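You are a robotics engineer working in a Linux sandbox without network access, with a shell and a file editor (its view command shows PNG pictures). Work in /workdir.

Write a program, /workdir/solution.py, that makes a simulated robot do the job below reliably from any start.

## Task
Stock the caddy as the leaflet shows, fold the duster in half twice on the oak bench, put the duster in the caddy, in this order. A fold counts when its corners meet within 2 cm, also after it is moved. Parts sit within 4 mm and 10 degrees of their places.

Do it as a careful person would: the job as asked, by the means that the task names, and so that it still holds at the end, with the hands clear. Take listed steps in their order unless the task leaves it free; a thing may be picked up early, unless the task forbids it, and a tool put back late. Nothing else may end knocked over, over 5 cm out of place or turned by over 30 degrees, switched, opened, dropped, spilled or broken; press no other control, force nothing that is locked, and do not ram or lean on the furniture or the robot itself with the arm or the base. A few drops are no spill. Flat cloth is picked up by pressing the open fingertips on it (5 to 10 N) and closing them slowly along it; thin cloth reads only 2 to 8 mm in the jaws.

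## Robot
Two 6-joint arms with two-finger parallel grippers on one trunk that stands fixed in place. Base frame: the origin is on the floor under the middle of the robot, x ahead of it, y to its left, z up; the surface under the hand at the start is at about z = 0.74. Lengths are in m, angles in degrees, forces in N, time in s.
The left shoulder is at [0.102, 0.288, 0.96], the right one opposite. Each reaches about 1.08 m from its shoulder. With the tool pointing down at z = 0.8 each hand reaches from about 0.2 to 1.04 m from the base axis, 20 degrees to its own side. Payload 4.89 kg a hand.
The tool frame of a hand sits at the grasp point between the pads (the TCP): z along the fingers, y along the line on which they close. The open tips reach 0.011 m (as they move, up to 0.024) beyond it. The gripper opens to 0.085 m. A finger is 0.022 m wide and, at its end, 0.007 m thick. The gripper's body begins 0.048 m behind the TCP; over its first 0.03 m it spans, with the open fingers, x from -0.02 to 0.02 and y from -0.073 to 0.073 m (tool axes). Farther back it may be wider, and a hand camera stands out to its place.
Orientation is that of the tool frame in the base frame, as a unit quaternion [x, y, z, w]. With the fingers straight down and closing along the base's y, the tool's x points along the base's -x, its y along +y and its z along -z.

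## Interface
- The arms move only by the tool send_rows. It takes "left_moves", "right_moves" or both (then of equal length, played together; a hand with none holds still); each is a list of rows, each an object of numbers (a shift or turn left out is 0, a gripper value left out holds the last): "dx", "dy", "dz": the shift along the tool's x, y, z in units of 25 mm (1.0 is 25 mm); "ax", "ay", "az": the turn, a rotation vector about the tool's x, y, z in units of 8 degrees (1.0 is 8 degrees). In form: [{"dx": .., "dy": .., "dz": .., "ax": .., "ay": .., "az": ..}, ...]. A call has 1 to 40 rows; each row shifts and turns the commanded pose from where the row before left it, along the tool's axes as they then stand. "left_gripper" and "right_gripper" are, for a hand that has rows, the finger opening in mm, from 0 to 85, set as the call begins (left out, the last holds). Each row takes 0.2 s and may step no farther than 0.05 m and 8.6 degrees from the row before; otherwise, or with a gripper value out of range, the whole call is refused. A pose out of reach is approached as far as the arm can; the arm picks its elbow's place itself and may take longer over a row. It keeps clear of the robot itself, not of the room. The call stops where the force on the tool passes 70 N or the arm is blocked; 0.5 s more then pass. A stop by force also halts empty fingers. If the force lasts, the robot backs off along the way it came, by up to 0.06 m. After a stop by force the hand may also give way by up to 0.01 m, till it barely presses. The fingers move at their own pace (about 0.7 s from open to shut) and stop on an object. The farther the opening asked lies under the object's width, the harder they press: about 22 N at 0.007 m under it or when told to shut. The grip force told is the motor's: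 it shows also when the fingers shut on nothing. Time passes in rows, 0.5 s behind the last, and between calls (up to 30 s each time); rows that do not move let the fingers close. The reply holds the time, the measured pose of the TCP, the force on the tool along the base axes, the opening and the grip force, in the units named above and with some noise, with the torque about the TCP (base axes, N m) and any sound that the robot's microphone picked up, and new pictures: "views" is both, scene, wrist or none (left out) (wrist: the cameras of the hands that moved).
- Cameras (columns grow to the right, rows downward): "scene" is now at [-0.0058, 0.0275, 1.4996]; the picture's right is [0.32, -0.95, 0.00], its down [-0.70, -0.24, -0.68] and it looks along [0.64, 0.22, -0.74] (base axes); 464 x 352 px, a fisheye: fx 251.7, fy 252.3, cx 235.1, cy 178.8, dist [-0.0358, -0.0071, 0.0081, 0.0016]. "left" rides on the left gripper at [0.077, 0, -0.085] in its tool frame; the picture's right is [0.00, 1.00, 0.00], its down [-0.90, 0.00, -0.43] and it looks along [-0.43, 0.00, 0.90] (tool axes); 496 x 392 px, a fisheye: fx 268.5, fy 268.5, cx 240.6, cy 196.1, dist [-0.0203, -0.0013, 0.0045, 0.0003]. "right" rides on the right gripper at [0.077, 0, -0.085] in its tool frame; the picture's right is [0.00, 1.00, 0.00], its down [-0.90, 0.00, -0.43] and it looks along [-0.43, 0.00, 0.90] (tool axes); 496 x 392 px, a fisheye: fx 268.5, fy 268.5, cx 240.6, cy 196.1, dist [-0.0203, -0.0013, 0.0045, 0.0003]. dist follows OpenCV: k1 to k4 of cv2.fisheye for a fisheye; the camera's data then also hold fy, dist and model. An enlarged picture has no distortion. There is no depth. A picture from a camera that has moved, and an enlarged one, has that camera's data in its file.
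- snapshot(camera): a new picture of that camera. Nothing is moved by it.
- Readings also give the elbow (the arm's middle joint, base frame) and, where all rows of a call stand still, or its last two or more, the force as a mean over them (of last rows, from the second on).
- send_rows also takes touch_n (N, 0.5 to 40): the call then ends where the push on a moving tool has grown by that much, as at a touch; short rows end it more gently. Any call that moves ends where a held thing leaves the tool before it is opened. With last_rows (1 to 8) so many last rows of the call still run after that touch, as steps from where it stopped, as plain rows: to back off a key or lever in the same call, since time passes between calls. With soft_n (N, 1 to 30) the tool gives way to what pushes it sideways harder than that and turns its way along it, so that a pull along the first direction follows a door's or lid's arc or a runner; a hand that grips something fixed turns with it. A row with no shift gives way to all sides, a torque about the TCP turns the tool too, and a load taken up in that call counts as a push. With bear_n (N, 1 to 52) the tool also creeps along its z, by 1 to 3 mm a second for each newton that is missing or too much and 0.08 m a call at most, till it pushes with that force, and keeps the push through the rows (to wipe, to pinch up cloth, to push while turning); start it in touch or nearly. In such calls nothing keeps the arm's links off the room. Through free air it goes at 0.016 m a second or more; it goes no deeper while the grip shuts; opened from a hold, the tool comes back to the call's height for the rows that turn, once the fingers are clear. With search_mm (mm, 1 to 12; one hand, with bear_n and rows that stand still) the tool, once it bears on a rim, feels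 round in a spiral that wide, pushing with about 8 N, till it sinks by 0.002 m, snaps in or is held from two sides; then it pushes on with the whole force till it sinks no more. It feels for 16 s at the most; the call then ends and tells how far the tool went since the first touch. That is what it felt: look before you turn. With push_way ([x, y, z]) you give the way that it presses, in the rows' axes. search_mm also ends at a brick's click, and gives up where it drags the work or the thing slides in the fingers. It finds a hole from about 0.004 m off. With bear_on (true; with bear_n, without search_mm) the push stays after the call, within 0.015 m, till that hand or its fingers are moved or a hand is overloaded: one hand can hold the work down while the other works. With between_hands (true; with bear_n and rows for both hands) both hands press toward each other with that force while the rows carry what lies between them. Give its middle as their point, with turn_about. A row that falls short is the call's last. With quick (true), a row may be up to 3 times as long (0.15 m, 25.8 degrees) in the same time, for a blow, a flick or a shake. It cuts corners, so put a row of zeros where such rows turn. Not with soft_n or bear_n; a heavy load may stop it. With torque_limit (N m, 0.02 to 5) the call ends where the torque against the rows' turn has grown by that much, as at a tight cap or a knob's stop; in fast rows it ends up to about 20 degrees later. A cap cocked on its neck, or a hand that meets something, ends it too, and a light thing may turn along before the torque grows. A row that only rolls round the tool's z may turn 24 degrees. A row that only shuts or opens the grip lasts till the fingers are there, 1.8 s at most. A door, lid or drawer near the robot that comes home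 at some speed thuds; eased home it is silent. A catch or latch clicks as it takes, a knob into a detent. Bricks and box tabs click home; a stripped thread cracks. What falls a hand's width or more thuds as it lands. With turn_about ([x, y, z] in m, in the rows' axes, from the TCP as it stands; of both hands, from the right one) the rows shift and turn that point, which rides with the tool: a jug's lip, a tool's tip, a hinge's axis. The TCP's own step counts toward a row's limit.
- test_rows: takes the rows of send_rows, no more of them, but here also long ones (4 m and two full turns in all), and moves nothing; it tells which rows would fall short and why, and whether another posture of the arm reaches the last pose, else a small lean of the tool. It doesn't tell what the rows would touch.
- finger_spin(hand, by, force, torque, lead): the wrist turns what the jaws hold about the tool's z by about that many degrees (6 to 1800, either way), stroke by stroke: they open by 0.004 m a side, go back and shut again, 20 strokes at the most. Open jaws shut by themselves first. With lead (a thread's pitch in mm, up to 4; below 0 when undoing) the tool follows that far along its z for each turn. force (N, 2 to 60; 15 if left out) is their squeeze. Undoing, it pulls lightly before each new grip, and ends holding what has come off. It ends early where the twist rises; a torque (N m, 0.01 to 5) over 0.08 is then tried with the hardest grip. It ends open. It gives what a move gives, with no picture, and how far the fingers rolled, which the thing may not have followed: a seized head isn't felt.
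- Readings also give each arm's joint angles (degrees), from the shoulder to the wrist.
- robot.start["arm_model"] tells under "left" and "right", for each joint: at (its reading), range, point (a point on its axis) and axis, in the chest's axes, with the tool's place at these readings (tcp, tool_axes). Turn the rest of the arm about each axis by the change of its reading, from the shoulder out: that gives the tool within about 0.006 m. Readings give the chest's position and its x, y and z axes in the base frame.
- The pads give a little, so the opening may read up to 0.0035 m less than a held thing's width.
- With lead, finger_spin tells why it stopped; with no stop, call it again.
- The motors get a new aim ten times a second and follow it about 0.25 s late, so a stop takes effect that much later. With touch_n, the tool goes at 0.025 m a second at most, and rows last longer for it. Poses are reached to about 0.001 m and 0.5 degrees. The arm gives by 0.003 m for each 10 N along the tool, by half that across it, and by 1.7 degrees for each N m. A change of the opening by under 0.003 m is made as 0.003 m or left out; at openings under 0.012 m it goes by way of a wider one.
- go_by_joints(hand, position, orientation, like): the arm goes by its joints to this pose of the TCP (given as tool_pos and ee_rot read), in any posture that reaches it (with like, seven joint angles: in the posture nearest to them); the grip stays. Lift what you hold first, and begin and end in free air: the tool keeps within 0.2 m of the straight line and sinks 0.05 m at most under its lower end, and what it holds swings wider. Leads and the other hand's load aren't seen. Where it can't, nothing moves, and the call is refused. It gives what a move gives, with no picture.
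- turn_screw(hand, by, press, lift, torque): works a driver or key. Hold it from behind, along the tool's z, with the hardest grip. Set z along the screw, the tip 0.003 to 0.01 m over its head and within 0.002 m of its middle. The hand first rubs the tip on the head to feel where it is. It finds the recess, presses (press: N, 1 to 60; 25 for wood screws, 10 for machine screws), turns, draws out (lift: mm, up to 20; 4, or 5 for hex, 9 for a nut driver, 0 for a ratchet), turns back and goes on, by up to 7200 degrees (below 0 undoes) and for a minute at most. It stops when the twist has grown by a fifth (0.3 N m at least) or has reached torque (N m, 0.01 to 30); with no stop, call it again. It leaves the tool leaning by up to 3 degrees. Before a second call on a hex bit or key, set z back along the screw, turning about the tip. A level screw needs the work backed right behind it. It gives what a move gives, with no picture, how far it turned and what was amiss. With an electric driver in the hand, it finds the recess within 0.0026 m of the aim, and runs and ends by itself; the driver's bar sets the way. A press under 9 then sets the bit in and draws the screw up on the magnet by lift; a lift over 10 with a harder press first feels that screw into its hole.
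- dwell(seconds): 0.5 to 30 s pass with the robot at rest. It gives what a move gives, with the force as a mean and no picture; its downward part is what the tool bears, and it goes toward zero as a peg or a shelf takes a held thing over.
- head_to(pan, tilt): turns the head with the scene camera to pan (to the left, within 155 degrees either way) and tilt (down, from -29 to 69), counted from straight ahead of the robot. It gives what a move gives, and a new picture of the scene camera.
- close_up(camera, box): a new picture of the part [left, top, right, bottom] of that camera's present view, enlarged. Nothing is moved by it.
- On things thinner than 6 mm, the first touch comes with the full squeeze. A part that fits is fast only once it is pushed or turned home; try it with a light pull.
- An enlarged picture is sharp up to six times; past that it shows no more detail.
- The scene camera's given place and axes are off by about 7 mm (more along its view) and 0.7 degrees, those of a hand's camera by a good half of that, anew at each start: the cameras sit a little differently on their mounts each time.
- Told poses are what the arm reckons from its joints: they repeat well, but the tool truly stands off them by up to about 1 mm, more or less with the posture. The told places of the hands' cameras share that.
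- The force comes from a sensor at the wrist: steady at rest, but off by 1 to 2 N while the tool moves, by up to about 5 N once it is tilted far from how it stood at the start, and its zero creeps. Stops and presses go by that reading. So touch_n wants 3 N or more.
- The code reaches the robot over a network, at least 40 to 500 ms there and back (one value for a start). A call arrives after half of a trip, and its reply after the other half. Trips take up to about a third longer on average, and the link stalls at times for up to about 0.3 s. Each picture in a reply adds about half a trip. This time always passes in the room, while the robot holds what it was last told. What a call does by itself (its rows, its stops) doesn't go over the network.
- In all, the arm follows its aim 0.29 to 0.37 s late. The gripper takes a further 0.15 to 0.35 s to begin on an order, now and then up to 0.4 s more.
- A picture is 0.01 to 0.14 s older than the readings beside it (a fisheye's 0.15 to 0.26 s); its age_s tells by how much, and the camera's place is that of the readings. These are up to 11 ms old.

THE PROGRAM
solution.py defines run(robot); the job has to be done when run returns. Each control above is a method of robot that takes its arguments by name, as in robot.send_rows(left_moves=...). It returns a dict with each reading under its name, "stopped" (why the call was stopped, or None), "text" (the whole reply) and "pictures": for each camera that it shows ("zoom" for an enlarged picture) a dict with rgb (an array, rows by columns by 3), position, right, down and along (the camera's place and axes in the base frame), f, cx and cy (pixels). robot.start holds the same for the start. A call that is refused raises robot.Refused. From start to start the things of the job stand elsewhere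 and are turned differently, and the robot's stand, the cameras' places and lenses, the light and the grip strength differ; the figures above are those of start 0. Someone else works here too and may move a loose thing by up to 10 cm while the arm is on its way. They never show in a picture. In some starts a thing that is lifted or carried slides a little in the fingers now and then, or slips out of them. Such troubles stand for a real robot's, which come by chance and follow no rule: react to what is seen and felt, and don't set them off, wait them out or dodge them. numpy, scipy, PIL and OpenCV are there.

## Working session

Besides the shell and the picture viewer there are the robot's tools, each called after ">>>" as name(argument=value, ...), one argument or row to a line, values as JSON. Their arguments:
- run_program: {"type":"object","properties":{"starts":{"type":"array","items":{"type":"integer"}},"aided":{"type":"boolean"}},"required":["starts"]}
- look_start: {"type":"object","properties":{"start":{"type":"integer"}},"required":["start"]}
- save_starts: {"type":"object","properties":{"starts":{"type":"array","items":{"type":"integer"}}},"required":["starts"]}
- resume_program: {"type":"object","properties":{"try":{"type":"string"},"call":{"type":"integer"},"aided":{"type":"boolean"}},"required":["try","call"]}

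Start 0 reads:
time_s: 0.0
left_tool_pos: [0.6224, 0.4574, 1.0013]
left_ee_rot: [0.0, 1.0, 0.0, 0.001]
left_wrist_force: [0.0, 0.0, 0.0]
left_torque: [0.0, 0.0, 0.0]
left_grip_width: 0.0852
left_gripper_force: 0.1
left_joint angles: [-17.6, 10.7, 0.0, 99.4, 110.1, 90.0, -17.5]
left_elbow: [0.137, 0.4369, 1.378]
right_tool_pos: [0.5566, -0.065, 1.0782]
right_ee_rot: [0.0, 1.0, 0.0, 0.0]
right_wrist_force: [0.0, 0.0, 0.0]
right_torque: [0.0, 0.0, 0.0]
right_grip_width: 0.0852
right_gripper_force: 0.1
right_joint angles: [22.9, 14.6, 0.0, 82.9, 97.5, 90.0, 22.8]
right_elbow: [0.156, -0.3721, 1.371]
chest position: [-0.0001, -0.0, 0.9601]
chest axes: [[1.0, 0.0, 0.0], [0.0, 1.0, 0.0], [0.0, 0.0, 1.0]]
head pan, tilt: [18.9, 47.5]
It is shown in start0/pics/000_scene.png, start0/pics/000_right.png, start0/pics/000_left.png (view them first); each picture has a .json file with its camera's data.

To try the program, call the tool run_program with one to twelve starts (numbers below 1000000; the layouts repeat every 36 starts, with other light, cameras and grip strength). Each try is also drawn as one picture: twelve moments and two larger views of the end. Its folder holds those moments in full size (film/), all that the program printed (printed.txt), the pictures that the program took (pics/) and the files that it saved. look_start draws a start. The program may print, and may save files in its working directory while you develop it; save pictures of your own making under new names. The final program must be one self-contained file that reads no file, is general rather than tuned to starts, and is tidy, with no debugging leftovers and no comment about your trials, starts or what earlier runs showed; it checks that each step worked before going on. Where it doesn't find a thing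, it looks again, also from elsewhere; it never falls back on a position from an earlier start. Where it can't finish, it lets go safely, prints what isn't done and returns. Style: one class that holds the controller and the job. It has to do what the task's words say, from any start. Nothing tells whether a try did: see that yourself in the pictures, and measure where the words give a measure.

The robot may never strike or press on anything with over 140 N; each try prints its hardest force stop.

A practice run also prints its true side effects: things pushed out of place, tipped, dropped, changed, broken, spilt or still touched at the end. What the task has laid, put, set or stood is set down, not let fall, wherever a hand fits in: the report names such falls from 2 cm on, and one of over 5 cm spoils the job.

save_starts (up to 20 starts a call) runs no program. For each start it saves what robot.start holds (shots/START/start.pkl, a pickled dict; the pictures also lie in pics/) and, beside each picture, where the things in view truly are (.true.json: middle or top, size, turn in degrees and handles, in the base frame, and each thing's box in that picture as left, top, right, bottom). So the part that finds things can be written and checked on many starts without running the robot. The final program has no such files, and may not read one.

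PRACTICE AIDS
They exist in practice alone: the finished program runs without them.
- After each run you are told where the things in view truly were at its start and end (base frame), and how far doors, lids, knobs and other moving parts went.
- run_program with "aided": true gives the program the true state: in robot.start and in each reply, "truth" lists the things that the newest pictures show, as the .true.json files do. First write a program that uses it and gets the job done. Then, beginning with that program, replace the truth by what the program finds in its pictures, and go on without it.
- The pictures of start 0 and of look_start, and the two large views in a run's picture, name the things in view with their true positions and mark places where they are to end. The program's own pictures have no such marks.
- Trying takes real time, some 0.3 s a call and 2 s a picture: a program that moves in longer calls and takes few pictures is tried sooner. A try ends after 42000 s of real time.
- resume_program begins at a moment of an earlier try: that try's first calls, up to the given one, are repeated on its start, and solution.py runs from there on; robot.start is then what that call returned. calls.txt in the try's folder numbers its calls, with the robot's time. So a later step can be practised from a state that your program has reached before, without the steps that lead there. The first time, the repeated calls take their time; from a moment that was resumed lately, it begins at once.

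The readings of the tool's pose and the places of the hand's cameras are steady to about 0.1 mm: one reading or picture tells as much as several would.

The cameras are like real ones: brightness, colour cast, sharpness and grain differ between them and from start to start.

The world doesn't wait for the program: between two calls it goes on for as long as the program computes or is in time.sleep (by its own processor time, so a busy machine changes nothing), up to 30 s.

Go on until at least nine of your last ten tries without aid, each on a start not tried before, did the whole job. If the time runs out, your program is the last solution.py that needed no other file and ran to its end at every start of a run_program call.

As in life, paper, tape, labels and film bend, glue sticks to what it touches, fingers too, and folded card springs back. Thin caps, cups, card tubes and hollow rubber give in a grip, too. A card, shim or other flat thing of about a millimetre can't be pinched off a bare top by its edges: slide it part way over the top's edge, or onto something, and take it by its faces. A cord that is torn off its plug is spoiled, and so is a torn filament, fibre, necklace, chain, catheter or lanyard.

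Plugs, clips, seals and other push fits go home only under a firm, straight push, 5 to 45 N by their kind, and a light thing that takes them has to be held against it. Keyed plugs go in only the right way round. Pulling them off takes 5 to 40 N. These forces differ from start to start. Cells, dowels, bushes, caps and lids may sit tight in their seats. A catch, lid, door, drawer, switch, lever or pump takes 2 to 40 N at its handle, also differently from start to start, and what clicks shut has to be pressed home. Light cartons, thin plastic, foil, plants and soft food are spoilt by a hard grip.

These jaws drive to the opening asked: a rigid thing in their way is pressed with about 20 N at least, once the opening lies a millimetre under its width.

```bash
cd /workdir; ls -laR . | head -50; cat start0/pics/*.json; nproc; free -g; python3 -V; pip list 2>/dev/null
```

```text
.:
total 16
drwxr-xr-x  4 agent agent 4096 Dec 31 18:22 .
drwxr-xr-x 22 root  root  4096 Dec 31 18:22 ..
drwxr-xr-x  2 agent agent 4096 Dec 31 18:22 pics
drwxr-xr-x  3 agent agent 4096 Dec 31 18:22 start0

./pics:
total 8
drwxr-xr-x 2 agent agent 4096 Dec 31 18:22 .
drwxr-xr-x 4 agent agent 4096 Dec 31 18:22 ..

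./start0:
total 12
drwxr-xr-x 3 agent agent 4096 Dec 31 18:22 .
drwxr-xr-x 4 agent agent 4096 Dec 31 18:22 ..
drwxr-xr-x 2 agent agent 4096 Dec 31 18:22 pics

./start0/pics:
total 820
drwxr-xr-x 2 agent agent   4096 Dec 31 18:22 .
drwxr-xr-x 3 agent agent   4096 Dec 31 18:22 ..
-rw-r--r-- 1 agent agent    273 Jan  1  1970 000_left.json
-rw-r--r-- 1 agent agent 266955 Jan  1  1970 000_left.png
-rw-r--r-- 1 agent agent    275 Jan  1  1970 000_right.json
-rw-r--r-- 1 agent agent 314422 Jan  1  1970 000_right.png
-rw-r--r-- 1 agent agent    275 Jan  1  1970 000_scene.json
-rw-r--r-- 1 agent agent 232580 Jan  1  1970 000_scene.png
{"position": [0.5452, 0.4579, 1.0863], "right": [-0.0007, 1.0, -0.0001], "down": [0.9027, 0.0007, 0.4302], "along": [0.4302, 0.0002, -0.9027], "f": 268.5, "cx": 240.6, "cy": 196.1, "fy": 268.5, "dist": [-0.0203, -0.0013, 0.0045, 0.0003], "model": "fisheye", "age_s": 0.192}{"position": [0.4795, -0.0648, 1.1629], "right": [-0.0004, 1.0, -0.0007], "down": [0.9033, 0.0007, 0.4291], "along": [0.4291, -0.0004, -0.9033], "f": 268.5, "cx": 240.6, "cy": 196.1, "fy": 268.5, "dist": [-0.0203, -0.0013, 0.0045, 0.0003], "model": "fisheye", "age_s": 0.242}{"position": [-0.0058, 0.0275, 1.4996], "right": [0.324, -0.9461, 0.0], "down": [-0.6969, -0.2387, -0.6762], "along": [0.6398, 0.2191, -0.7367], "f": 251.7, "cx": 235.1, "cy": 178.8, "fy": 252.3, "dist": [-0.0358, -0.0071, 0.0081, 0.0016], "model": "fisheye", "age_s": 0.214}2
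               total        used        free      shared  buff/cache   available
Mem:               3           0           3           0           0           3
Swap:              0           0           0
Python 3.13.15
```

View /workdir/start0/pics/000_scene.png

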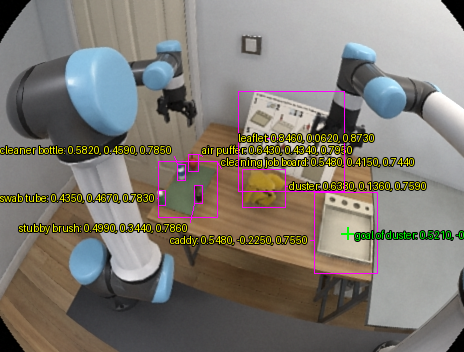

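View /workdir/start0/pics/000_left.png

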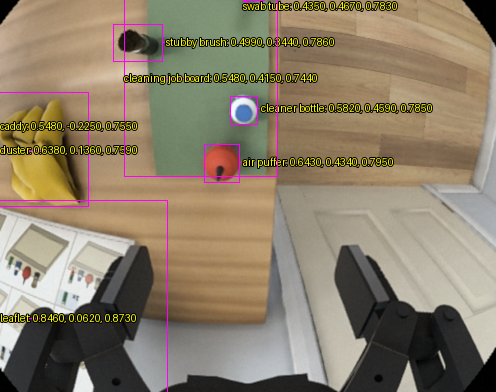

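View /workdir/start0/pics/000_right.png

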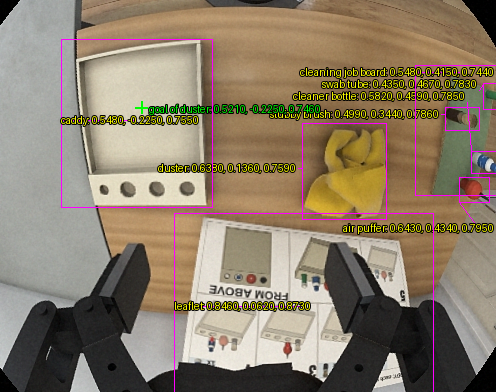

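>>> save_starts(
  starts=[0,1,2,3,4,5,6,7,8,9,10,11,12,13,14,15,16,17,18,19],
)

```text
shots/0: start.pkl, pics/000_scene.true.json, pics/000_right.true.json, pics/000_left.true.json
shots/1: start.pkl, pics/000_scene.true.json, pics/000_right.true.json, pics/000_left.true.json
shots/2: start.pkl, pics/000_scene.true.json, pics/000_right.true.json, pics/000_left.true.json
shots/3: start.pkl, pics/000_scene.true.json, pics/000_right.true.json, pics/000_left.true.json
shots/4: start.pkl, pics/000_scene.true.json, pics/000_right.true.json, pics/000_left.true.json
shots/5: start.pkl, pics/000_scene.true.json, pics/000_right.true.json, pics/000_left.true.json
shots/6: start.pkl, pics/000_scene.true.json, pics/000_right.true.json, pics/000_left.true.json
shots/7: start.pkl, pics/000_scene.true.json, pics/000_right.true.json, pics/000_left.true.json
shots/8: start.pkl, pics/000_scene.true.json, pics/000_right.true.json, pics/000_left.true.json
shots/9: start.pkl, pics/000_scene.true.json, pics/000_right.true.json, pics/000_left.true.json
shots/10: start.pkl, pics/000_scene.true.json, pics/000_right.true.json, pics/000_left.true.json
shots/11: start.pkl, pics/000_scene.true.json, pics/000_right.true.json, pics/000_left.true.json
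shots/12: start.pkl, pics/000_scene.true.json, pics/000_right.true.json, pics/000_left.true.json
shots/13: start.pkl, pics/000_scene.true.json, pics/000_right.true.json, pics/000_left.true.json
shots/14: start.pkl, pics/000_scene.true.json, pics/000_right.true.json, pics/000_left.true.json
shots/15: start.pkl, pics/000_scene.true.json, pics/000_right.true.json, pics/000_left.true.json
shots/16: start.pkl, pics/000_scene.true.json, pics/000_right.true.json, pics/000_left.true.json
shots/17: start.pkl, pics/000_scene.true.json, pics/000_right.true.json, pics/000_left.true.json
shots/18: start.pkl, pics/000_scene.true.json, pics/000_right.true.json, pics/000_left.true.json
shots/19: start.pkl, pics/000_scene.true.json, pics/000_right.true.json, pics/000_left.true.json
```

```bash
cd /workdir; python3 -c "
import numpy, scipy, cv2, PIL; print(numpy.__version__, scipy.__version__, cv2.__version__, PIL.__version__)
import importlib.metadata as m; print([d.name for d in m.distributions()])"; which gcc g++ cc; ls shots shots/0 shots/0/pics
```

```text
2.3.5 1.16.1 4.12.0 12.3.0
['opencv-python-headless', 'PyOpenGL', 'scipy', 'pillow', 'fsspec', 'numpy', 'absl-py', 'glfw', 'mujoco', 'etils', 'typing_extensions', 'importlib_resources', 'zipp']
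shots:
0
1
10
11
12
13
14
15
16
17
18
19
2
3
4
5
6
7
8
9

shots/0:
pics
start.pkl

shots/0/pics:
000_left.json
000_left.png
000_left.true.json
000_right.json
000_right.png
000_right.true.json
000_scene.json
000_scene.png
000_scene.true.jsonwhich: no gcc in (/usr/local/sbin:/usr/local/bin:/usr/sbin:/usr/bin:/sbin:/bin)
which: no g++ in (/usr/local/sbin:/usr/local/bin:/usr/sbin:/usr/bin:/sbin:/bin)
which: no cc in (/usr/local/sbin:/usr/local/bin:/usr/sbin:/usr/bin:/sbin:/bin)
```

>>> save_starts(
  starts=[20,21,22,23,24,25,26,27,28,29,30,31,32,33,34,35],
)

```text
shots/20: start.pkl, pics/000_scene.true.json, pics/000_right.true.json, pics/000_left.true.json
shots/21: start.pkl, pics/000_scene.true.json, pics/000_right.true.json, pics/000_left.true.json
shots/22: start.pkl, pics/000_scene.true.json, pics/000_right.true.json, pics/000_left.true.json
shots/23: start.pkl, pics/000_scene.true.json, pics/000_right.true.json, pics/000_left.true.json
shots/24: start.pkl, pics/000_scene.true.json, pics/000_right.true.json, pics/000_left.true.json
shots/25: start.pkl, pics/000_scene.true.json, pics/000_right.true.json, pics/000_left.true.json
shots/26: start.pkl, pics/000_scene.true.json, pics/000_right.true.json, pics/000_left.true.json
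shots/27: start.pkl, pics/000_scene.true.json, pics/000_right.true.json, pics/000_left.true.json
shots/28: start.pkl, pics/000_scene.true.json, pics/000_right.true.json, pics/000_left.true.json
shots/29: start.pkl, pics/000_scene.true.json, pics/000_right.true.json, pics/000_left.true.json
shots/30: start.pkl, pics/000_scene.true.json, pics/000_right.true.json, pics/000_left.true.json
shots/31: start.pkl, pics/000_scene.true.json, pics/000_right.true.json, pics/000_left.true.json
shots/32: start.pkl, pics/000_scene.true.json, pics/000_right.true.json, pics/000_left.true.json
shots/33: start.pkl, pics/000_scene.true.json, pics/000_right.true.json, pics/000_left.true.json
shots/34: start.pkl, pics/000_scene.true.json, pics/000_right.true.json, pics/000_left.true.json
shots/35: start.pkl, pics/000_scene.true.json, pics/000_right.true.json, pics/000_left.true.json
```

```bash
cd /workdir; cat shots/0/pics/000_scene.true.json; echo; cat shots/0/pics/000_right.true.json; echo; python3 -c "
import pickle,numpy as np
s=pickle.load(open('shots/0/start.pkl','rb'))
for k,v in s.items():
    if k=='pictures':
        for c,p in v.items(): print(c,{a:(b if a!='rgb' else b.shape) for a,b in p.items()})
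    else: print(k,':',v)
"
```

```text
{"time_s": 0.0, "things": [{"name": "stubby brush", "centre": [0.499, 0.344, 0.786], "size": [0.025, 0.025, 0.075], "yaw": -158.0, "tilt": 0, "foot_top_z": [0.749, 0.824], "box": [194, 185, 202, 203]}, {"name": "air puffer", "centre": [0.643, 0.434, 0.795], "size": [0.042, 0.04, 0.092], "yaw": 141.0, "tilt": 0, "foot_top_z": [0.749, 0.841], "box": [188, 154, 198, 171]}, {"name": "cleaner bottle", "centre": [0.582, 0.459, 0.785], "size": [0.028, 0.028, 0.072], "yaw": 41.0, "tilt": 0, "foot_top_z": [0.749, 0.821], "box": [177, 164, 185, 180]}, {"name": "swab tube", "centre": [0.435, 0.467, 0.783], "size": [0.019, 0.019, 0.068], "yaw": -29.0, "tilt": 0, "foot_top_z": [0.749, 0.817], "box": [158, 190, 165, 205]}, {"name": "duster", "centre": [0.638, 0.136, 0.759], "corners": [[0.549, 0.187, 0.741], [0.565, 0.077, 0.77], [0.695, 0.052, 0.75], [0.715, 0.201, 0.751]], "top_z": 0.791, "own_corners": [[0.581, 0.111, 0.741], [0.549, 0.187, 0.741], [0.624, 0.12, 0.776], [0.659, 0.075, 0.741]], "lies_open": 0.21, "box": [242, 169, 285, 207]}, {"name": "oak bench", "top": [0.678, 0.08, 0.74], "size": [0.842, 0.63], "yaw": -90.0}, {"name": "caddy", "top": [0.521, -0.225, 0.746], "size": [0.198, 0.196], "yaw": -90.0}, {"name": "cleaning job board", "centre": [0.548, 0.415, 0.744], "size": [0.15, 0.25, 0.009], "yaw": -90.0, "tilt": 0, "foot_top_z": [0.74, 0.749], "box": [158, 161, 217, 217]}, {"name": "caddy", "centre": [0.548, -0.225, 0.755], "size": [0.212, 0.264, 0.03], "yaw": -90.0, "tilt": 0, "foot_top_z": [0.74, 0.77], "box": [314, 192, 377, 273]}, {"name": "leaflet", "centre": [0.846, 0.062, 0.873], "size": [0.42, 0.193, 0.265], "yaw": -99.0, "tilt": 0, "foot_top_z": [0.74, 1.005], "box": [238, 91, 344, 191]}]}
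{"time_s": 0.0, "things": [{"name": "stubby brush", "centre": [0.499, 0.344, 0.786], "size": [0.025, 0.025, 0.075], "yaw": -158.0, "tilt": 0, "foot_top_z": [0.749, 0.824], "box": [445, 107, 479, 130]}, {"name": "air puffer", "centre": [0.643, 0.434, 0.795], "size": [0.042, 0.04, 0.092], "yaw": 141.0, "tilt": 0, "foot_top_z": [0.749, 0.841], "box": [459, 177, 489, 202]}, {"name": "cleaner bottle", "centre": [0.582, 0.459, 0.785], "size": [0.028, 0.028, 0.072], "yaw": 41.0, "tilt": 0, "foot_top_z": [0.749, 0.821], "box": [471, 151, 499, 173]}, {"name": "swab tube", "centre": [0.435, 0.467, 0.783], "size": [0.019, 0.019, 0.068], "yaw": -29.0, "tilt": 0, "foot_top_z": [0.749, 0.817], "box": [483, 83, 514, 109]}, {"name": "duster", "centre": [0.638, 0.136, 0.759], "corners": [[0.549, 0.187, 0.741], [0.565, 0.077, 0.77], [0.695, 0.052, 0.75], [0.715, 0.201, 0.751]], "top_z": 0.791, "own_corners": [[0.581, 0.111, 0.741], [0.549, 0.187, 0.741], [0.624, 0.12, 0.776], [0.659, 0.075, 0.741]], "lies_open": 0.21, "box": [302, 123, 386, 219]}, {"name": "oak bench", "top": [0.678, 0.08, 0.74], "size": [0.842, 0.63], "yaw": -90.0}, {"name": "caddy", "top": [0.521, -0.225, 0.746], "size": [0.198, 0.196], "yaw": -90.0}, {"name": "cleaning job board", "centre": [0.548, 0.415, 0.744], "size": [0.15, 0.25, 0.009], "yaw": -90.0, "tilt": 0, "foot_top_z": [0.74, 0.749], "box": [415, 65, 504, 195]}, {"name": "caddy", "centre": [0.548, -0.225, 0.755], "size": [0.212, 0.264, 0.03], "yaw": -90.0, "tilt": 0, "foot_top_z": [0.74, 0.77], "box": [61, 39, 212, 207]}, {"name": "leaflet", "centre": [0.846, 0.062, 0.873], "size": [0.42, 0.193, 0.265], "yaw": -99.0, "tilt": 0, "foot_top_z": [0.74, 1.005], "box": [174, 213, 433, 404]}]}
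stopped : None
text : time_s: 0.0
left_tool_pos: [0.6224, 0.4574, 1.0013]
left_ee_rot: [0.0, 1.0, 0.0, 0.001]
left_wrist_force: [0.0, 0.0, 0.0]
left_torque: [0.0, 0.0, 0.0]
left_grip_width: 0.0852
left_gripper_force: 0.1
left_joint angles: [-17.6, 10.7, 0.0, 99.4, 110.1, 90.0, -17.5]
left_elbow: [0.137, 0.4369, 1.378]
right_tool_pos: [0.5566, -0.065, 1.0782]
right_ee_rot: [0.0, 1.0, 0.0, 0.0]
right_wrist_force: [0.0, 0.0, 0.0]
right_torque: [0.0, 0.0, 0.0]
right_grip_width: 0.0852
right_gripper_force: 0.1
right_joint angles: [22.9, 14.6, 0.0, 82.9, 97.5, 90.0, 22.8]
right_elbow: [0.156, -0.3721, 1.371]
chest position: [-0.0001, -0.0, 0.9601]
chest axes: [[1.0, 0.0, 0.0], [0.0, 1.0, 0.0], [0.0, 0.0, 1.0]]
head pan, tilt: [18.9, 47.5]
time_s : 0.0
left_tool_pos : [0.6224, 0.4574, 1.0013]
left_ee_rot : [0.0, 1.0, 0.0, 0.001]
left_wrist_force : [0.0, 0.0, 0.0]
left_torque : [0.0, 0.0, 0.0]
left_grip_width : 0.0852
left_gripper_force : 0.1
left_joint angles : [-17.6, 10.7, 0.0, 99.4, 110.1, 90.0, -17.5]
left_elbow : [0.137, 0.4369, 1.378]
right_tool_pos : [0.5566, -0.065, 1.0782]
right_ee_rot : [0.0, 1.0, 0.0, 0.0]
right_wrist_force : [0.0, 0.0, 0.0]
right_torque : [0.0, 0.0, 0.0]
right_grip_width : 0.0852
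right_gripper_force : 0.1
right_joint angles : [22.9, 14.6, 0.0, 82.9, 97.5, 90.0, 22.8]
right_elbow : [0.156, -0.3721, 1.371]
chest position : [-0.0001, -0.0, 0.9601]
chest axes : [[1.0, 0.0, 0.0], [0.0, 1.0, 0.0], [0.0, 0.0, 1.0]]
head pan, tilt : [18.9, 47.5]
scene {'position': array([-0.0058,  0.0275,  1.4996]), 'right': array([ 0.324 , -0.9461,  0.    ]), 'down': array([-0.6969, -0.2387, -0.6762]), 'along': array([ 0.6398,  0.2191, -0.7367]), 'f': 251.7, 'cx': 235.1, 'cy': 178.8, 'fy': 252.3, 'dist': array([-0.0358, -0.0071,  0.0081,  0.0016]), 'model': 'fisheye', 'age_s': 0.214, 'rgb': (352, 464, 3)}
right {'position': array([ 0.4795, -0.0648,  1.1629]), 'right': array([-4.e-04,  1.e+00, -7.e-04]), 'down': array([9.033e-01, 7.000e-04, 4.291e-01]), 'along': array([ 4.291e-01, -4.000e-04, -9.033e-01]), 'f': 268.5, 'cx': 240.6, 'cy': 196.1, 'fy': 268.5, 'dist': array([-0.0203, -0.0013,  0.0045,  0.0003]), 'model': 'fisheye', 'age_s': 0.242, 'rgb': (392, 496, 3)}
left {'position': array([0.5452, 0.4579, 1.0863]), 'right': array([-7.e-04,  1.e+00, -1.e-04]), 'down': array([9.027e-01, 7.000e-04, 4.302e-01]), 'along': array([ 4.302e-01,  2.000e-04, -9.027e-01]), 'f': 268.5, 'cx': 240.6, 'cy': 196.1, 'fy': 268.5, 'dist': array([-0.0203, -0.0013,  0.0045,  0.0003]), 'model': 'fisheye', 'age_s': 0.192, 'rgb': (392, 496, 3)}
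arm_model : {'left': {'at': [-17.55, 10.7, 0.0, 99.36, 110.11, 90.02, -17.54], 'range': [[-170.0, 170.0], [-95.0, 112.0], [0.0, 0.0], [2.0, 164.0], [-66.0, 273.0], [-170.0, 170.0], [-175.0, 175.0]], 'point': [[0.06, 0.42, 0.0], [0.1016, 0.2884, 0.0], [0.1016, 0.2884, 0.0], [0.1373, 0.4371, 0.4176], [0.4884, 0.5482, 0.2832], [0.5267, 0.4271, 0.2832], [0.6221, 0.4573, 0.1833]], 'axis': [[0.0, 0.0, -1.0], [-0.3016, 0.9534, 0.0], [0.0, 0.0, 0.0], [-0.3016, 0.9534, 0.0], [0.3016, -0.9534, 0.0], [0.9534, 0.3016, 0.001], [-0.0009, -0.0006, 1.0]], 'slides': [False, False, False, False, False, False, False], 'tcp': [0.6223, 0.4574, 0.0412], 'tool_axes': [[-1.0, -0.0003, -0.0009], [-0.0003, 1.0, 0.0006], [0.0009, 0.0006, -1.0]]}, 'right': {'at': [22.86, 14.57, 0.0, 82.94, 97.49, 89.99, 22.85], 'range': [[-170.0, 170.0], [-95.0, 112.0], [0.0, 0.0], [2.0, 164.0], [-66.0, 273.0], [-170.0, 170.0], [-175.0, 175.0]], 'point': [[0.06, -0.42, 0.0], [0.0064, -0.2928, 0.0], [0.0064, -0.2928, 0.0], [0.1558, -0.372, 0.4113], [0.5139, -0.221, 0.3601], [0.4646, -0.104, 0.3601], [0.5567, -0.0652, 0.2601]], 'axis': [[0.0, 0.0, 1.0], [-0.3885, 0.9215, 0.0], [0.0, 0.0, 0.0], [-0.3885, 0.9215, 0.0], [0.3885, -0.9215, 0.0], [-0.9215, -0.3885, 0.0003], [-0.0004, 0.0001, -1.0]], 'slides': [False, False, False, False, False, False, False], 'tcp': [0.5566, -0.0651, 0.1181], 'tool_axes': [[-1.0, -0.0002, 0.0004], [-0.0002, 1.0, 0.0001], [-0.0004, 0.0001, -1.0]]}}
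```

```bash
cd /workdir; mkdir -p dev; cat > dev/summ.py <<'E'
import json,pickle,numpy as np
from PIL import Image, ImageDraw
for s in range(36):
    T={}
    for c in ('scene','left','right'):
        for t in json.load(open(f'shots/{s}/pics/000_{c}.true.json'))['things']:
            T[t['name']+('_top' if 'top' in t else '')]=t
    st=pickle.load(open(f'shots/{s}/start.pkl','rb'))
    print(s,'L',st['left_tool_pos'],'R',st['right_tool_pos'],st['head pan, tilt'])
    for k,t in T.items():
        if k=='duster': print('   ',k,t['centre'],t['top_z'],t['lies_open'],t['own_corners'])
        else: print('   ',k,t.get('centre',t.get('top')),t['size'],t['yaw'])
E
python3 dev/summ.py | head -120
cat > dev/mont.py <<'E'
import sys
from PIL import Image, ImageDraw
def mont(files,out,cols,scale=1.0,labels=None):
    ims=[Image.open(f).convert('RGB') if isinstance(f,str) else Image.fromarray(f) for f in files]
    ims=[i.resize((int(i.width*scale),int(i.height*scale)),Image.LANCZOS) for i in ims]
    w=max(i.width for i in ims);h=max(i.height for i in ims)
    rows=(len(ims)+cols-1)//cols
    M=Image.new('RGB',(w*cols,h*rows))
    d=ImageDraw.Draw(M)
    for k,i in enumerate(ims):
        M.paste(i,((k%cols)*w,(k//cols)*h))
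        lab=labels[k] if labels else (files[k][-28:] if isinstance(files[k],str) else str(k))
        d.text(((k%cols)*w+2,(k//cols)*h+2),lab,fill=(255,0,255))
    M.save(out)
if __name__=='__main__':
    mont(sys.argv[4:],sys.argv[1],int(sys.argv[2]),float(sys.argv[3]))
E
python3 dev/mont.py /tmp/m1.png 4 1 shots/{0..11}/pics/000_scene.png
```

```text
0 L [0.6224, 0.4574, 1.0013] R [0.5566, -0.065, 1.0782] [18.9, 47.5]
    stubby brush [0.499, 0.344, 0.786] [0.025, 0.025, 0.075] -158.0
    air puffer [0.643, 0.434, 0.795] [0.042, 0.04, 0.092] 141.0
    cleaner bottle [0.582, 0.459, 0.785] [0.028, 0.028, 0.072] 41.0
    swab tube [0.435, 0.467, 0.783] [0.019, 0.019, 0.068] -29.0
    duster [0.638, 0.136, 0.759] 0.791 0.21 [[0.581, 0.111, 0.741], [0.549, 0.187, 0.741], [0.624, 0.12, 0.776], [0.659, 0.075, 0.741]]
    oak bench_top [0.678, 0.08, 0.74] [0.842, 0.63] -90.0
    caddy_top [0.521, -0.225, 0.746] [0.198, 0.196] -90.0
    cleaning job board [0.548, 0.415, 0.744] [0.15, 0.25, 0.009] -90.0
    caddy [0.548, -0.225, 0.755] [0.212, 0.264, 0.03] -90.0
    leaflet [0.846, 0.062, 0.873] [0.42, 0.193, 0.265] -99.0
1 L [0.4967, 0.2599, 1.0908] R [0.5752, -0.1845, 0.9852] [9.2, 56.5]
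    stubby brush [0.679, 0.364, 0.786] [0.025, 0.025, 0.075] -134.0
    air puffer [0.487, 0.298, 0.795] [0.042, 0.04, 0.092] -100.0
    cleaner bottle [0.474, 0.385, 0.785] [0.028, 0.028, 0.072] 51.0
    swab tube [0.609, 0.349, 0.783] [0.019, 0.019, 0.068] -93.0
    duster [0.688, 0.004, 0.761] 0.808 0.21 [[0.632, -0.032, 0.741], [0.588, 0.054, 0.741], [0.728, -0.046, 0.779], [0.7, -0.05, 0.745]]
    oak bench_top [0.728, -0.02, 0.74] [0.842, 0.63] -90.0
    caddy_top [0.571, -0.325, 0.746] [0.198, 0.196] -90.0
    caddy [0.598, -0.325, 0.755] [0.212, 0.264, 0.03] -90.0
    cleaning job board [0.59, 0.312, 0.744] [0.15, 0.25, 0.009] -91.0
    leaflet [0.874, 0.042, 0.873] [0.42, 0.193, 0.265] -96.0
2 L [0.5766, 0.4185, 1.0881] R [0.5951, -0.1126, 1.033] [1.3, 50.8]
    stubby brush [0.524, 0.291, 0.786] [0.025, 0.025, 0.075] -1.0
    air puffer [0.649, 0.345, 0.795] [0.042, 0.04, 0.092] 60.0
    cleaner bottle [0.656, 0.254, 0.754] [0.028, 0.028, 0.072] 0.0
    swab tube [0.483, 0.337, 0.783] [0.019, 0.019, 0.068] -104.0
    duster [0.684, 0.045, 0.758] 0.802 0.24 [[0.628, 0.005, 0.741], [0.589, 0.09, 0.741], [0.742, 0.022, 0.741], [0.697, -0.048, 0.741]]
    oak bench_top [0.728, 0.03, 0.74] [0.842, 0.63] -90.0
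    caddy_top [0.571, -0.275, 0.746] [0.198, 0.196] -90.0
    caddy [0.598, -0.275, 0.755] [0.212, 0.264, 0.03] -90.0
    cleaning job board [0.598, 0.365, 0.744] [0.15, 0.25, 0.009] -90.0
    leaflet [0.895, 0.088, 0.873] [0.42, 0.193, 0.265] -85.0
3 L [0.5648, 0.375, 1.074] R [0.6401, -0.124, 1.0117] [-2.6, 43.5]
    stubby brush [0.761, 0.425, 0.752] [0.025, 0.025, 0.075] -92.0
    air puffer [0.623, 0.42, 0.795] [0.042, 0.04, 0.092] -4.0
    cleaner bottle [0.509, 0.29, 0.754] [0.028, 0.028, 0.072] -2.0
    swab tube [0.555, 0.484, 0.783] [0.019, 0.019, 0.068] 78.0
    duster [0.614, 0.087, 0.759] 0.807 0.26 [[0.54, 0.021, 0.741], [0.505, 0.121, 0.741], [0.723, 0.087, 0.759], [0.638, 0.004, 0.741]]
    oak bench_top [0.728, 0.08, 0.74] [0.842, 0.63] -90.0
    caddy_top [0.571, -0.225, 0.746] [0.198, 0.196] -90.0
    caddy [0.598, -0.225, 0.755] [0.212, 0.264, 0.03] -90.0
    cleaning job board [0.598, 0.415, 0.744] [0.15, 0.25, 0.009] -90.0
    leaflet [0.891, 0.15, 0.873] [0.42, 0.193, 0.265] -87.0
4 L [0.6083, 0.4967, 1.0238] R [0.5579, -0.0562, 1.0898] [14.9, 53.2]
    stubby brush [0.639, 0.45, 0.786] [0.025, 0.025, 0.075] -144.0
    air puffer [0.513, 0.48, 0.795] [0.042, 0.04, 0.092] -8.0
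    cleaner bottle [0.668, 0.387, 0.785] [0.028, 0.028, 0.072] 97.0
    swab tube [0.597, 0.461, 0.783] [0.019, 0.019, 0.068] 119.0
    duster [0.718, 0.129, 0.762] 0.807 0.22 [[0.663, 0.102, 0.741], [0.637, 0.184, 0.741], [0.799, 0.139, 0.741], [0.748, 0.027, 0.741]]
    oak bench_top [0.778, 0.13, 0.74] [0.842, 0.63] -90.0
    caddy_top [0.621, -0.175, 0.746] [0.198, 0.196] -90.0
    cleaning job board [0.623, 0.431, 0.744] [0.15, 0.25, 0.009] -103.0
    caddy [0.648, -0.175, 0.755] [0.212, 0.264, 0.03] -90.0
5 L [0.6137, 0.4108, 0.9875] R [0.6772, -0.2007, 1.0085] [16.9, 45.3]
    stubby brush [0.577, 0.311, 0.786] [0.025, 0.025, 0.075] -43.0
    air puffer [0.426, 0.362, 0.795] [0.042, 0.04, 0.092] 84.0
    cleaner bottle [0.454, 0.432, 0.785] [0.028, 0.028, 0.072] 13.0
    swab tube [0.665, 0.39, 0.783] [0.019, 0.019, 0.068] 20.0
    duster [0.619, 0.037, 0.759] 0.804 0.22 [[0.56, -0.011, 0.741], [0.527, 0.083, 0.741], [0.69, 0.0, 0.741], [0.666, -0.058, 0.741]]
    oak bench_top [0.678, 0.03, 0.74] [0.842, 0.63] -90.0
    caddy_top [0.521, -0.275, 0.746] [0.198, 0.196] -90.0
    cleaning job board [0.548, 0.365, 0.744] [0.15, 0.25, 0.009] -90.0
    caddy [0.548, -0.275, 0.755] [0.212, 0.264, 0.03] -90.0
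    leaflet [0.851, 0.035, 0.873] [0.42, 0.193, 0.265] -96.0
6 L [0.6076, 0.3316, 1.0391] R [0.6166, -0.2393, 1.0019] [-12.9, 59.7]
    stubby brush [0.576, 0.358, 0.786] [0.025, 0.025, 0.075] -56.0
    air puffer [0.782, 0.34, 0.761] [0.042, 0.04, 0.092] -98.0
    cleaner bottle [0.584, 0.277, 0.785] [0.028, 0.028, 0.072] -105.0
    swab tube [0.646, 0.244, 0.783] [0.019, 0.019, 0.068] 160.0
    duster [0.662, -0.008, 0.764] 0.814 0.19 [[0.608, -0.057, 0.741], [0.565, 0.022, 0.746], [0.688, -0.027, 0.798], [0.68, -0.11, 0.741]]
    caddy_top [0.571, -0.325, 0.746] [0.198, 0.196] -90.0
    caddy [0.598, -0.325, 0.755] [0.212, 0.264, 0.03] -90.0
    cleaning job board [0.598, 0.315, 0.744] [0.15, 0.25, 0.009] -90.0
7 L [0.5513, 0.3545, 1.06] R [0.5502, -0.1078, 1.0832] [-1.3, 47.1]
    stubby brush [0.58, 0.335, 0.786] [0.025, 0.025, 0.075] 75.0
    air puffer [0.772, 0.321, 0.795] [0.042, 0.04, 0.092] -52.0
    cleaner bottle [0.665, 0.342, 0.785] [0.028, 0.028, 0.072] -105.0
    swab tube [0.535, 0.411, 0.783] [0.019, 0.019, 0.068] -122.0
    duster [0.701, 0.088, 0.759] 0.797 0.22 [[0.617, 0.042, 0.743], [0.614, 0.15, 0.741], [0.683, 0.078, 0.789], [0.701, -0.017, 0.741]]
    oak bench_top [0.778, 0.03, 0.74] [0.842, 0.63] -90.0
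    caddy_top [0.621, -0.275, 0.746] [0.198, 0.196] -90.0
    cleaning job board [0.648, 0.365, 0.744] [0.15, 0.25, 0.009] -90.0
    caddy [0.648, -0.275, 0.755] [0.212, 0.264, 0.03] -90.0
8 L [0.5694, 0.4708, 0.9889] R [0.5567, -0.0676, 1.0587] [-5.1, 56.4]
    stubby brush [0.528, 0.537, 0.786] [0.025, 0.025, 0.075] 50.0
    air puffer [0.572, 0.336, 0.761] [0.042, 0.04, 0.092] 5.0
    cleaner bottle [0.675, 0.351, 0.754] [0.028, 0.028, 0.072] 4.0
    swab tube [0.49, 0.469, 0.783] [0.019, 0.019, 0.068] 165.0
    duster [0.618, 0.153, 0.762] 0.8 0.19 [[0.561, 0.091, 0.752], [0.531, 0.193, 0.741], [0.643, 0.113, 0.79], [0.689, 0.073, 0.741]]
    oak bench_top [0.678, 0.13, 0.74] [0.842, 0.63] -90.0
    caddy_top [0.521, -0.175, 0.746] [0.198, 0.196] -90.0
    cleaning job board [0.548, 0.465, 0.744] [0.15, 0.25, 0.009] -90.0
    caddy [0.548, -0.175, 0.755] [0.212, 0.264, 0.03] -90.0
    leaflet [0.802, 0.177, 0.873] [0.42, 0.193, 0.265] -93.0
9 L [0.6132, 0.3908, 1.0854] R [0.5412, -0.1463, 1.0306] [-6.1, 60.3]
    stubby brush [0.659, 0.195, 0.752] [0.025, 0.025, 0.075] 180.0
    air puffer [0.654, 0.305, 0.795] [0.042, 0.04, 0.092] 57.0
    cleaner bottle [0.558, 0.201, 0.754] [0.028, 0.028, 0.072] 2.0
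    swab tube [0.433, 0.262, 0.783] [0.019, 0.019, 0.068] 98.0
    duster [0.592, 0.032, 0.761] 0.794 0.21 [[0.512, -0.005, 0.741], [0.499, 0.084, 0.741], [0.596, 0.001, 0.781], [0.633, -0.048, 0.741]]
    oak bench_top [0.678, -0.02, 0.74] [0.842, 0.63] -90.0
    caddy_top [0.521, -0.325, 0.746] [0.198, 0.196] -90.0
    caddy [0.548, -0.325, 0.755] [0.212, 0.264, 0.03] -90.0
    cleaning job board [0.548, 0.315, 0.744] [0.15, 0.25, 0.009] -90.0
    leaflet [0.844, 0.063, 0.873] [0.42, 0.193, 0.265] -93.0
10 L [0.5425, 0.3866, 1.0007] R [0.5423, -0.1407, 1.0524] [16.3, 59.9]
    stubby brush [0.641, 0.329, 0.786] [0.025, 0.025, 0.075] 164.0
    air puffer [0.499, 0.374, 0.795] [0.042, 0.04, 0.092] -80.0
    cleaner bottle [0.718, 0.204, 0.754] [0.028, 0.028, 0.072] -176.0
    swab tube [0.591, 0.322, 0.783] [0.019, 0.019, 0.068] 78.0
    duster [0.707, 0.038, 0.759] 0.797 0.2 [[0.647, 0.012, 0.741], [0.61, 0.086, 0.741], [0.733, -0.01, 0.77], [0.723, -0.045, 0.746]]
    oak bench_top [0.728, -0.02, 0.74] [0.842, 0.63] -90.0
    caddy_top [0.571, -0.325, 0.746] [0.198, 0.196] -90.0
    cleaning job board [0.598, 0.315, 0.744] [0.15, 0.25, 0.009] -90.0
    caddy [0.598, -0.325, 0.755] [0.212, 0.264, 0.03] -90.0
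    leaflet [0.905, -0.042, 0.873] [0.42, 0.193, 0.265] -95.0
11 L [0.6044, 0.3837, 1.0014] R [0.6839, -0.3074, 1.05] [-11.8, 32.1]
    stubby brush [0.706, 0.239, 0.786] [0.025, 0.025, 0.075] -49.0
    air puffer [0.658, 0.329, 0.795] [0.042, 0.04, 0.092] -95.0Traceback (most recent call last):
  File "/workdir/dev/summ.py", line 11, in <module>
    if k=='duster': print('   ',k,t['centre'],t['top_z'],t['lies_open'],t['own_corners'])
                    ~~~~~^^^^^^^^^^^^^^^^^^^^^^^^^^^^^^^^^^^^^^^^^^^^^^^^^^^^^^^^^^^^^^^^
BrokenPipeError: [Errno 32] Broken pipe
```

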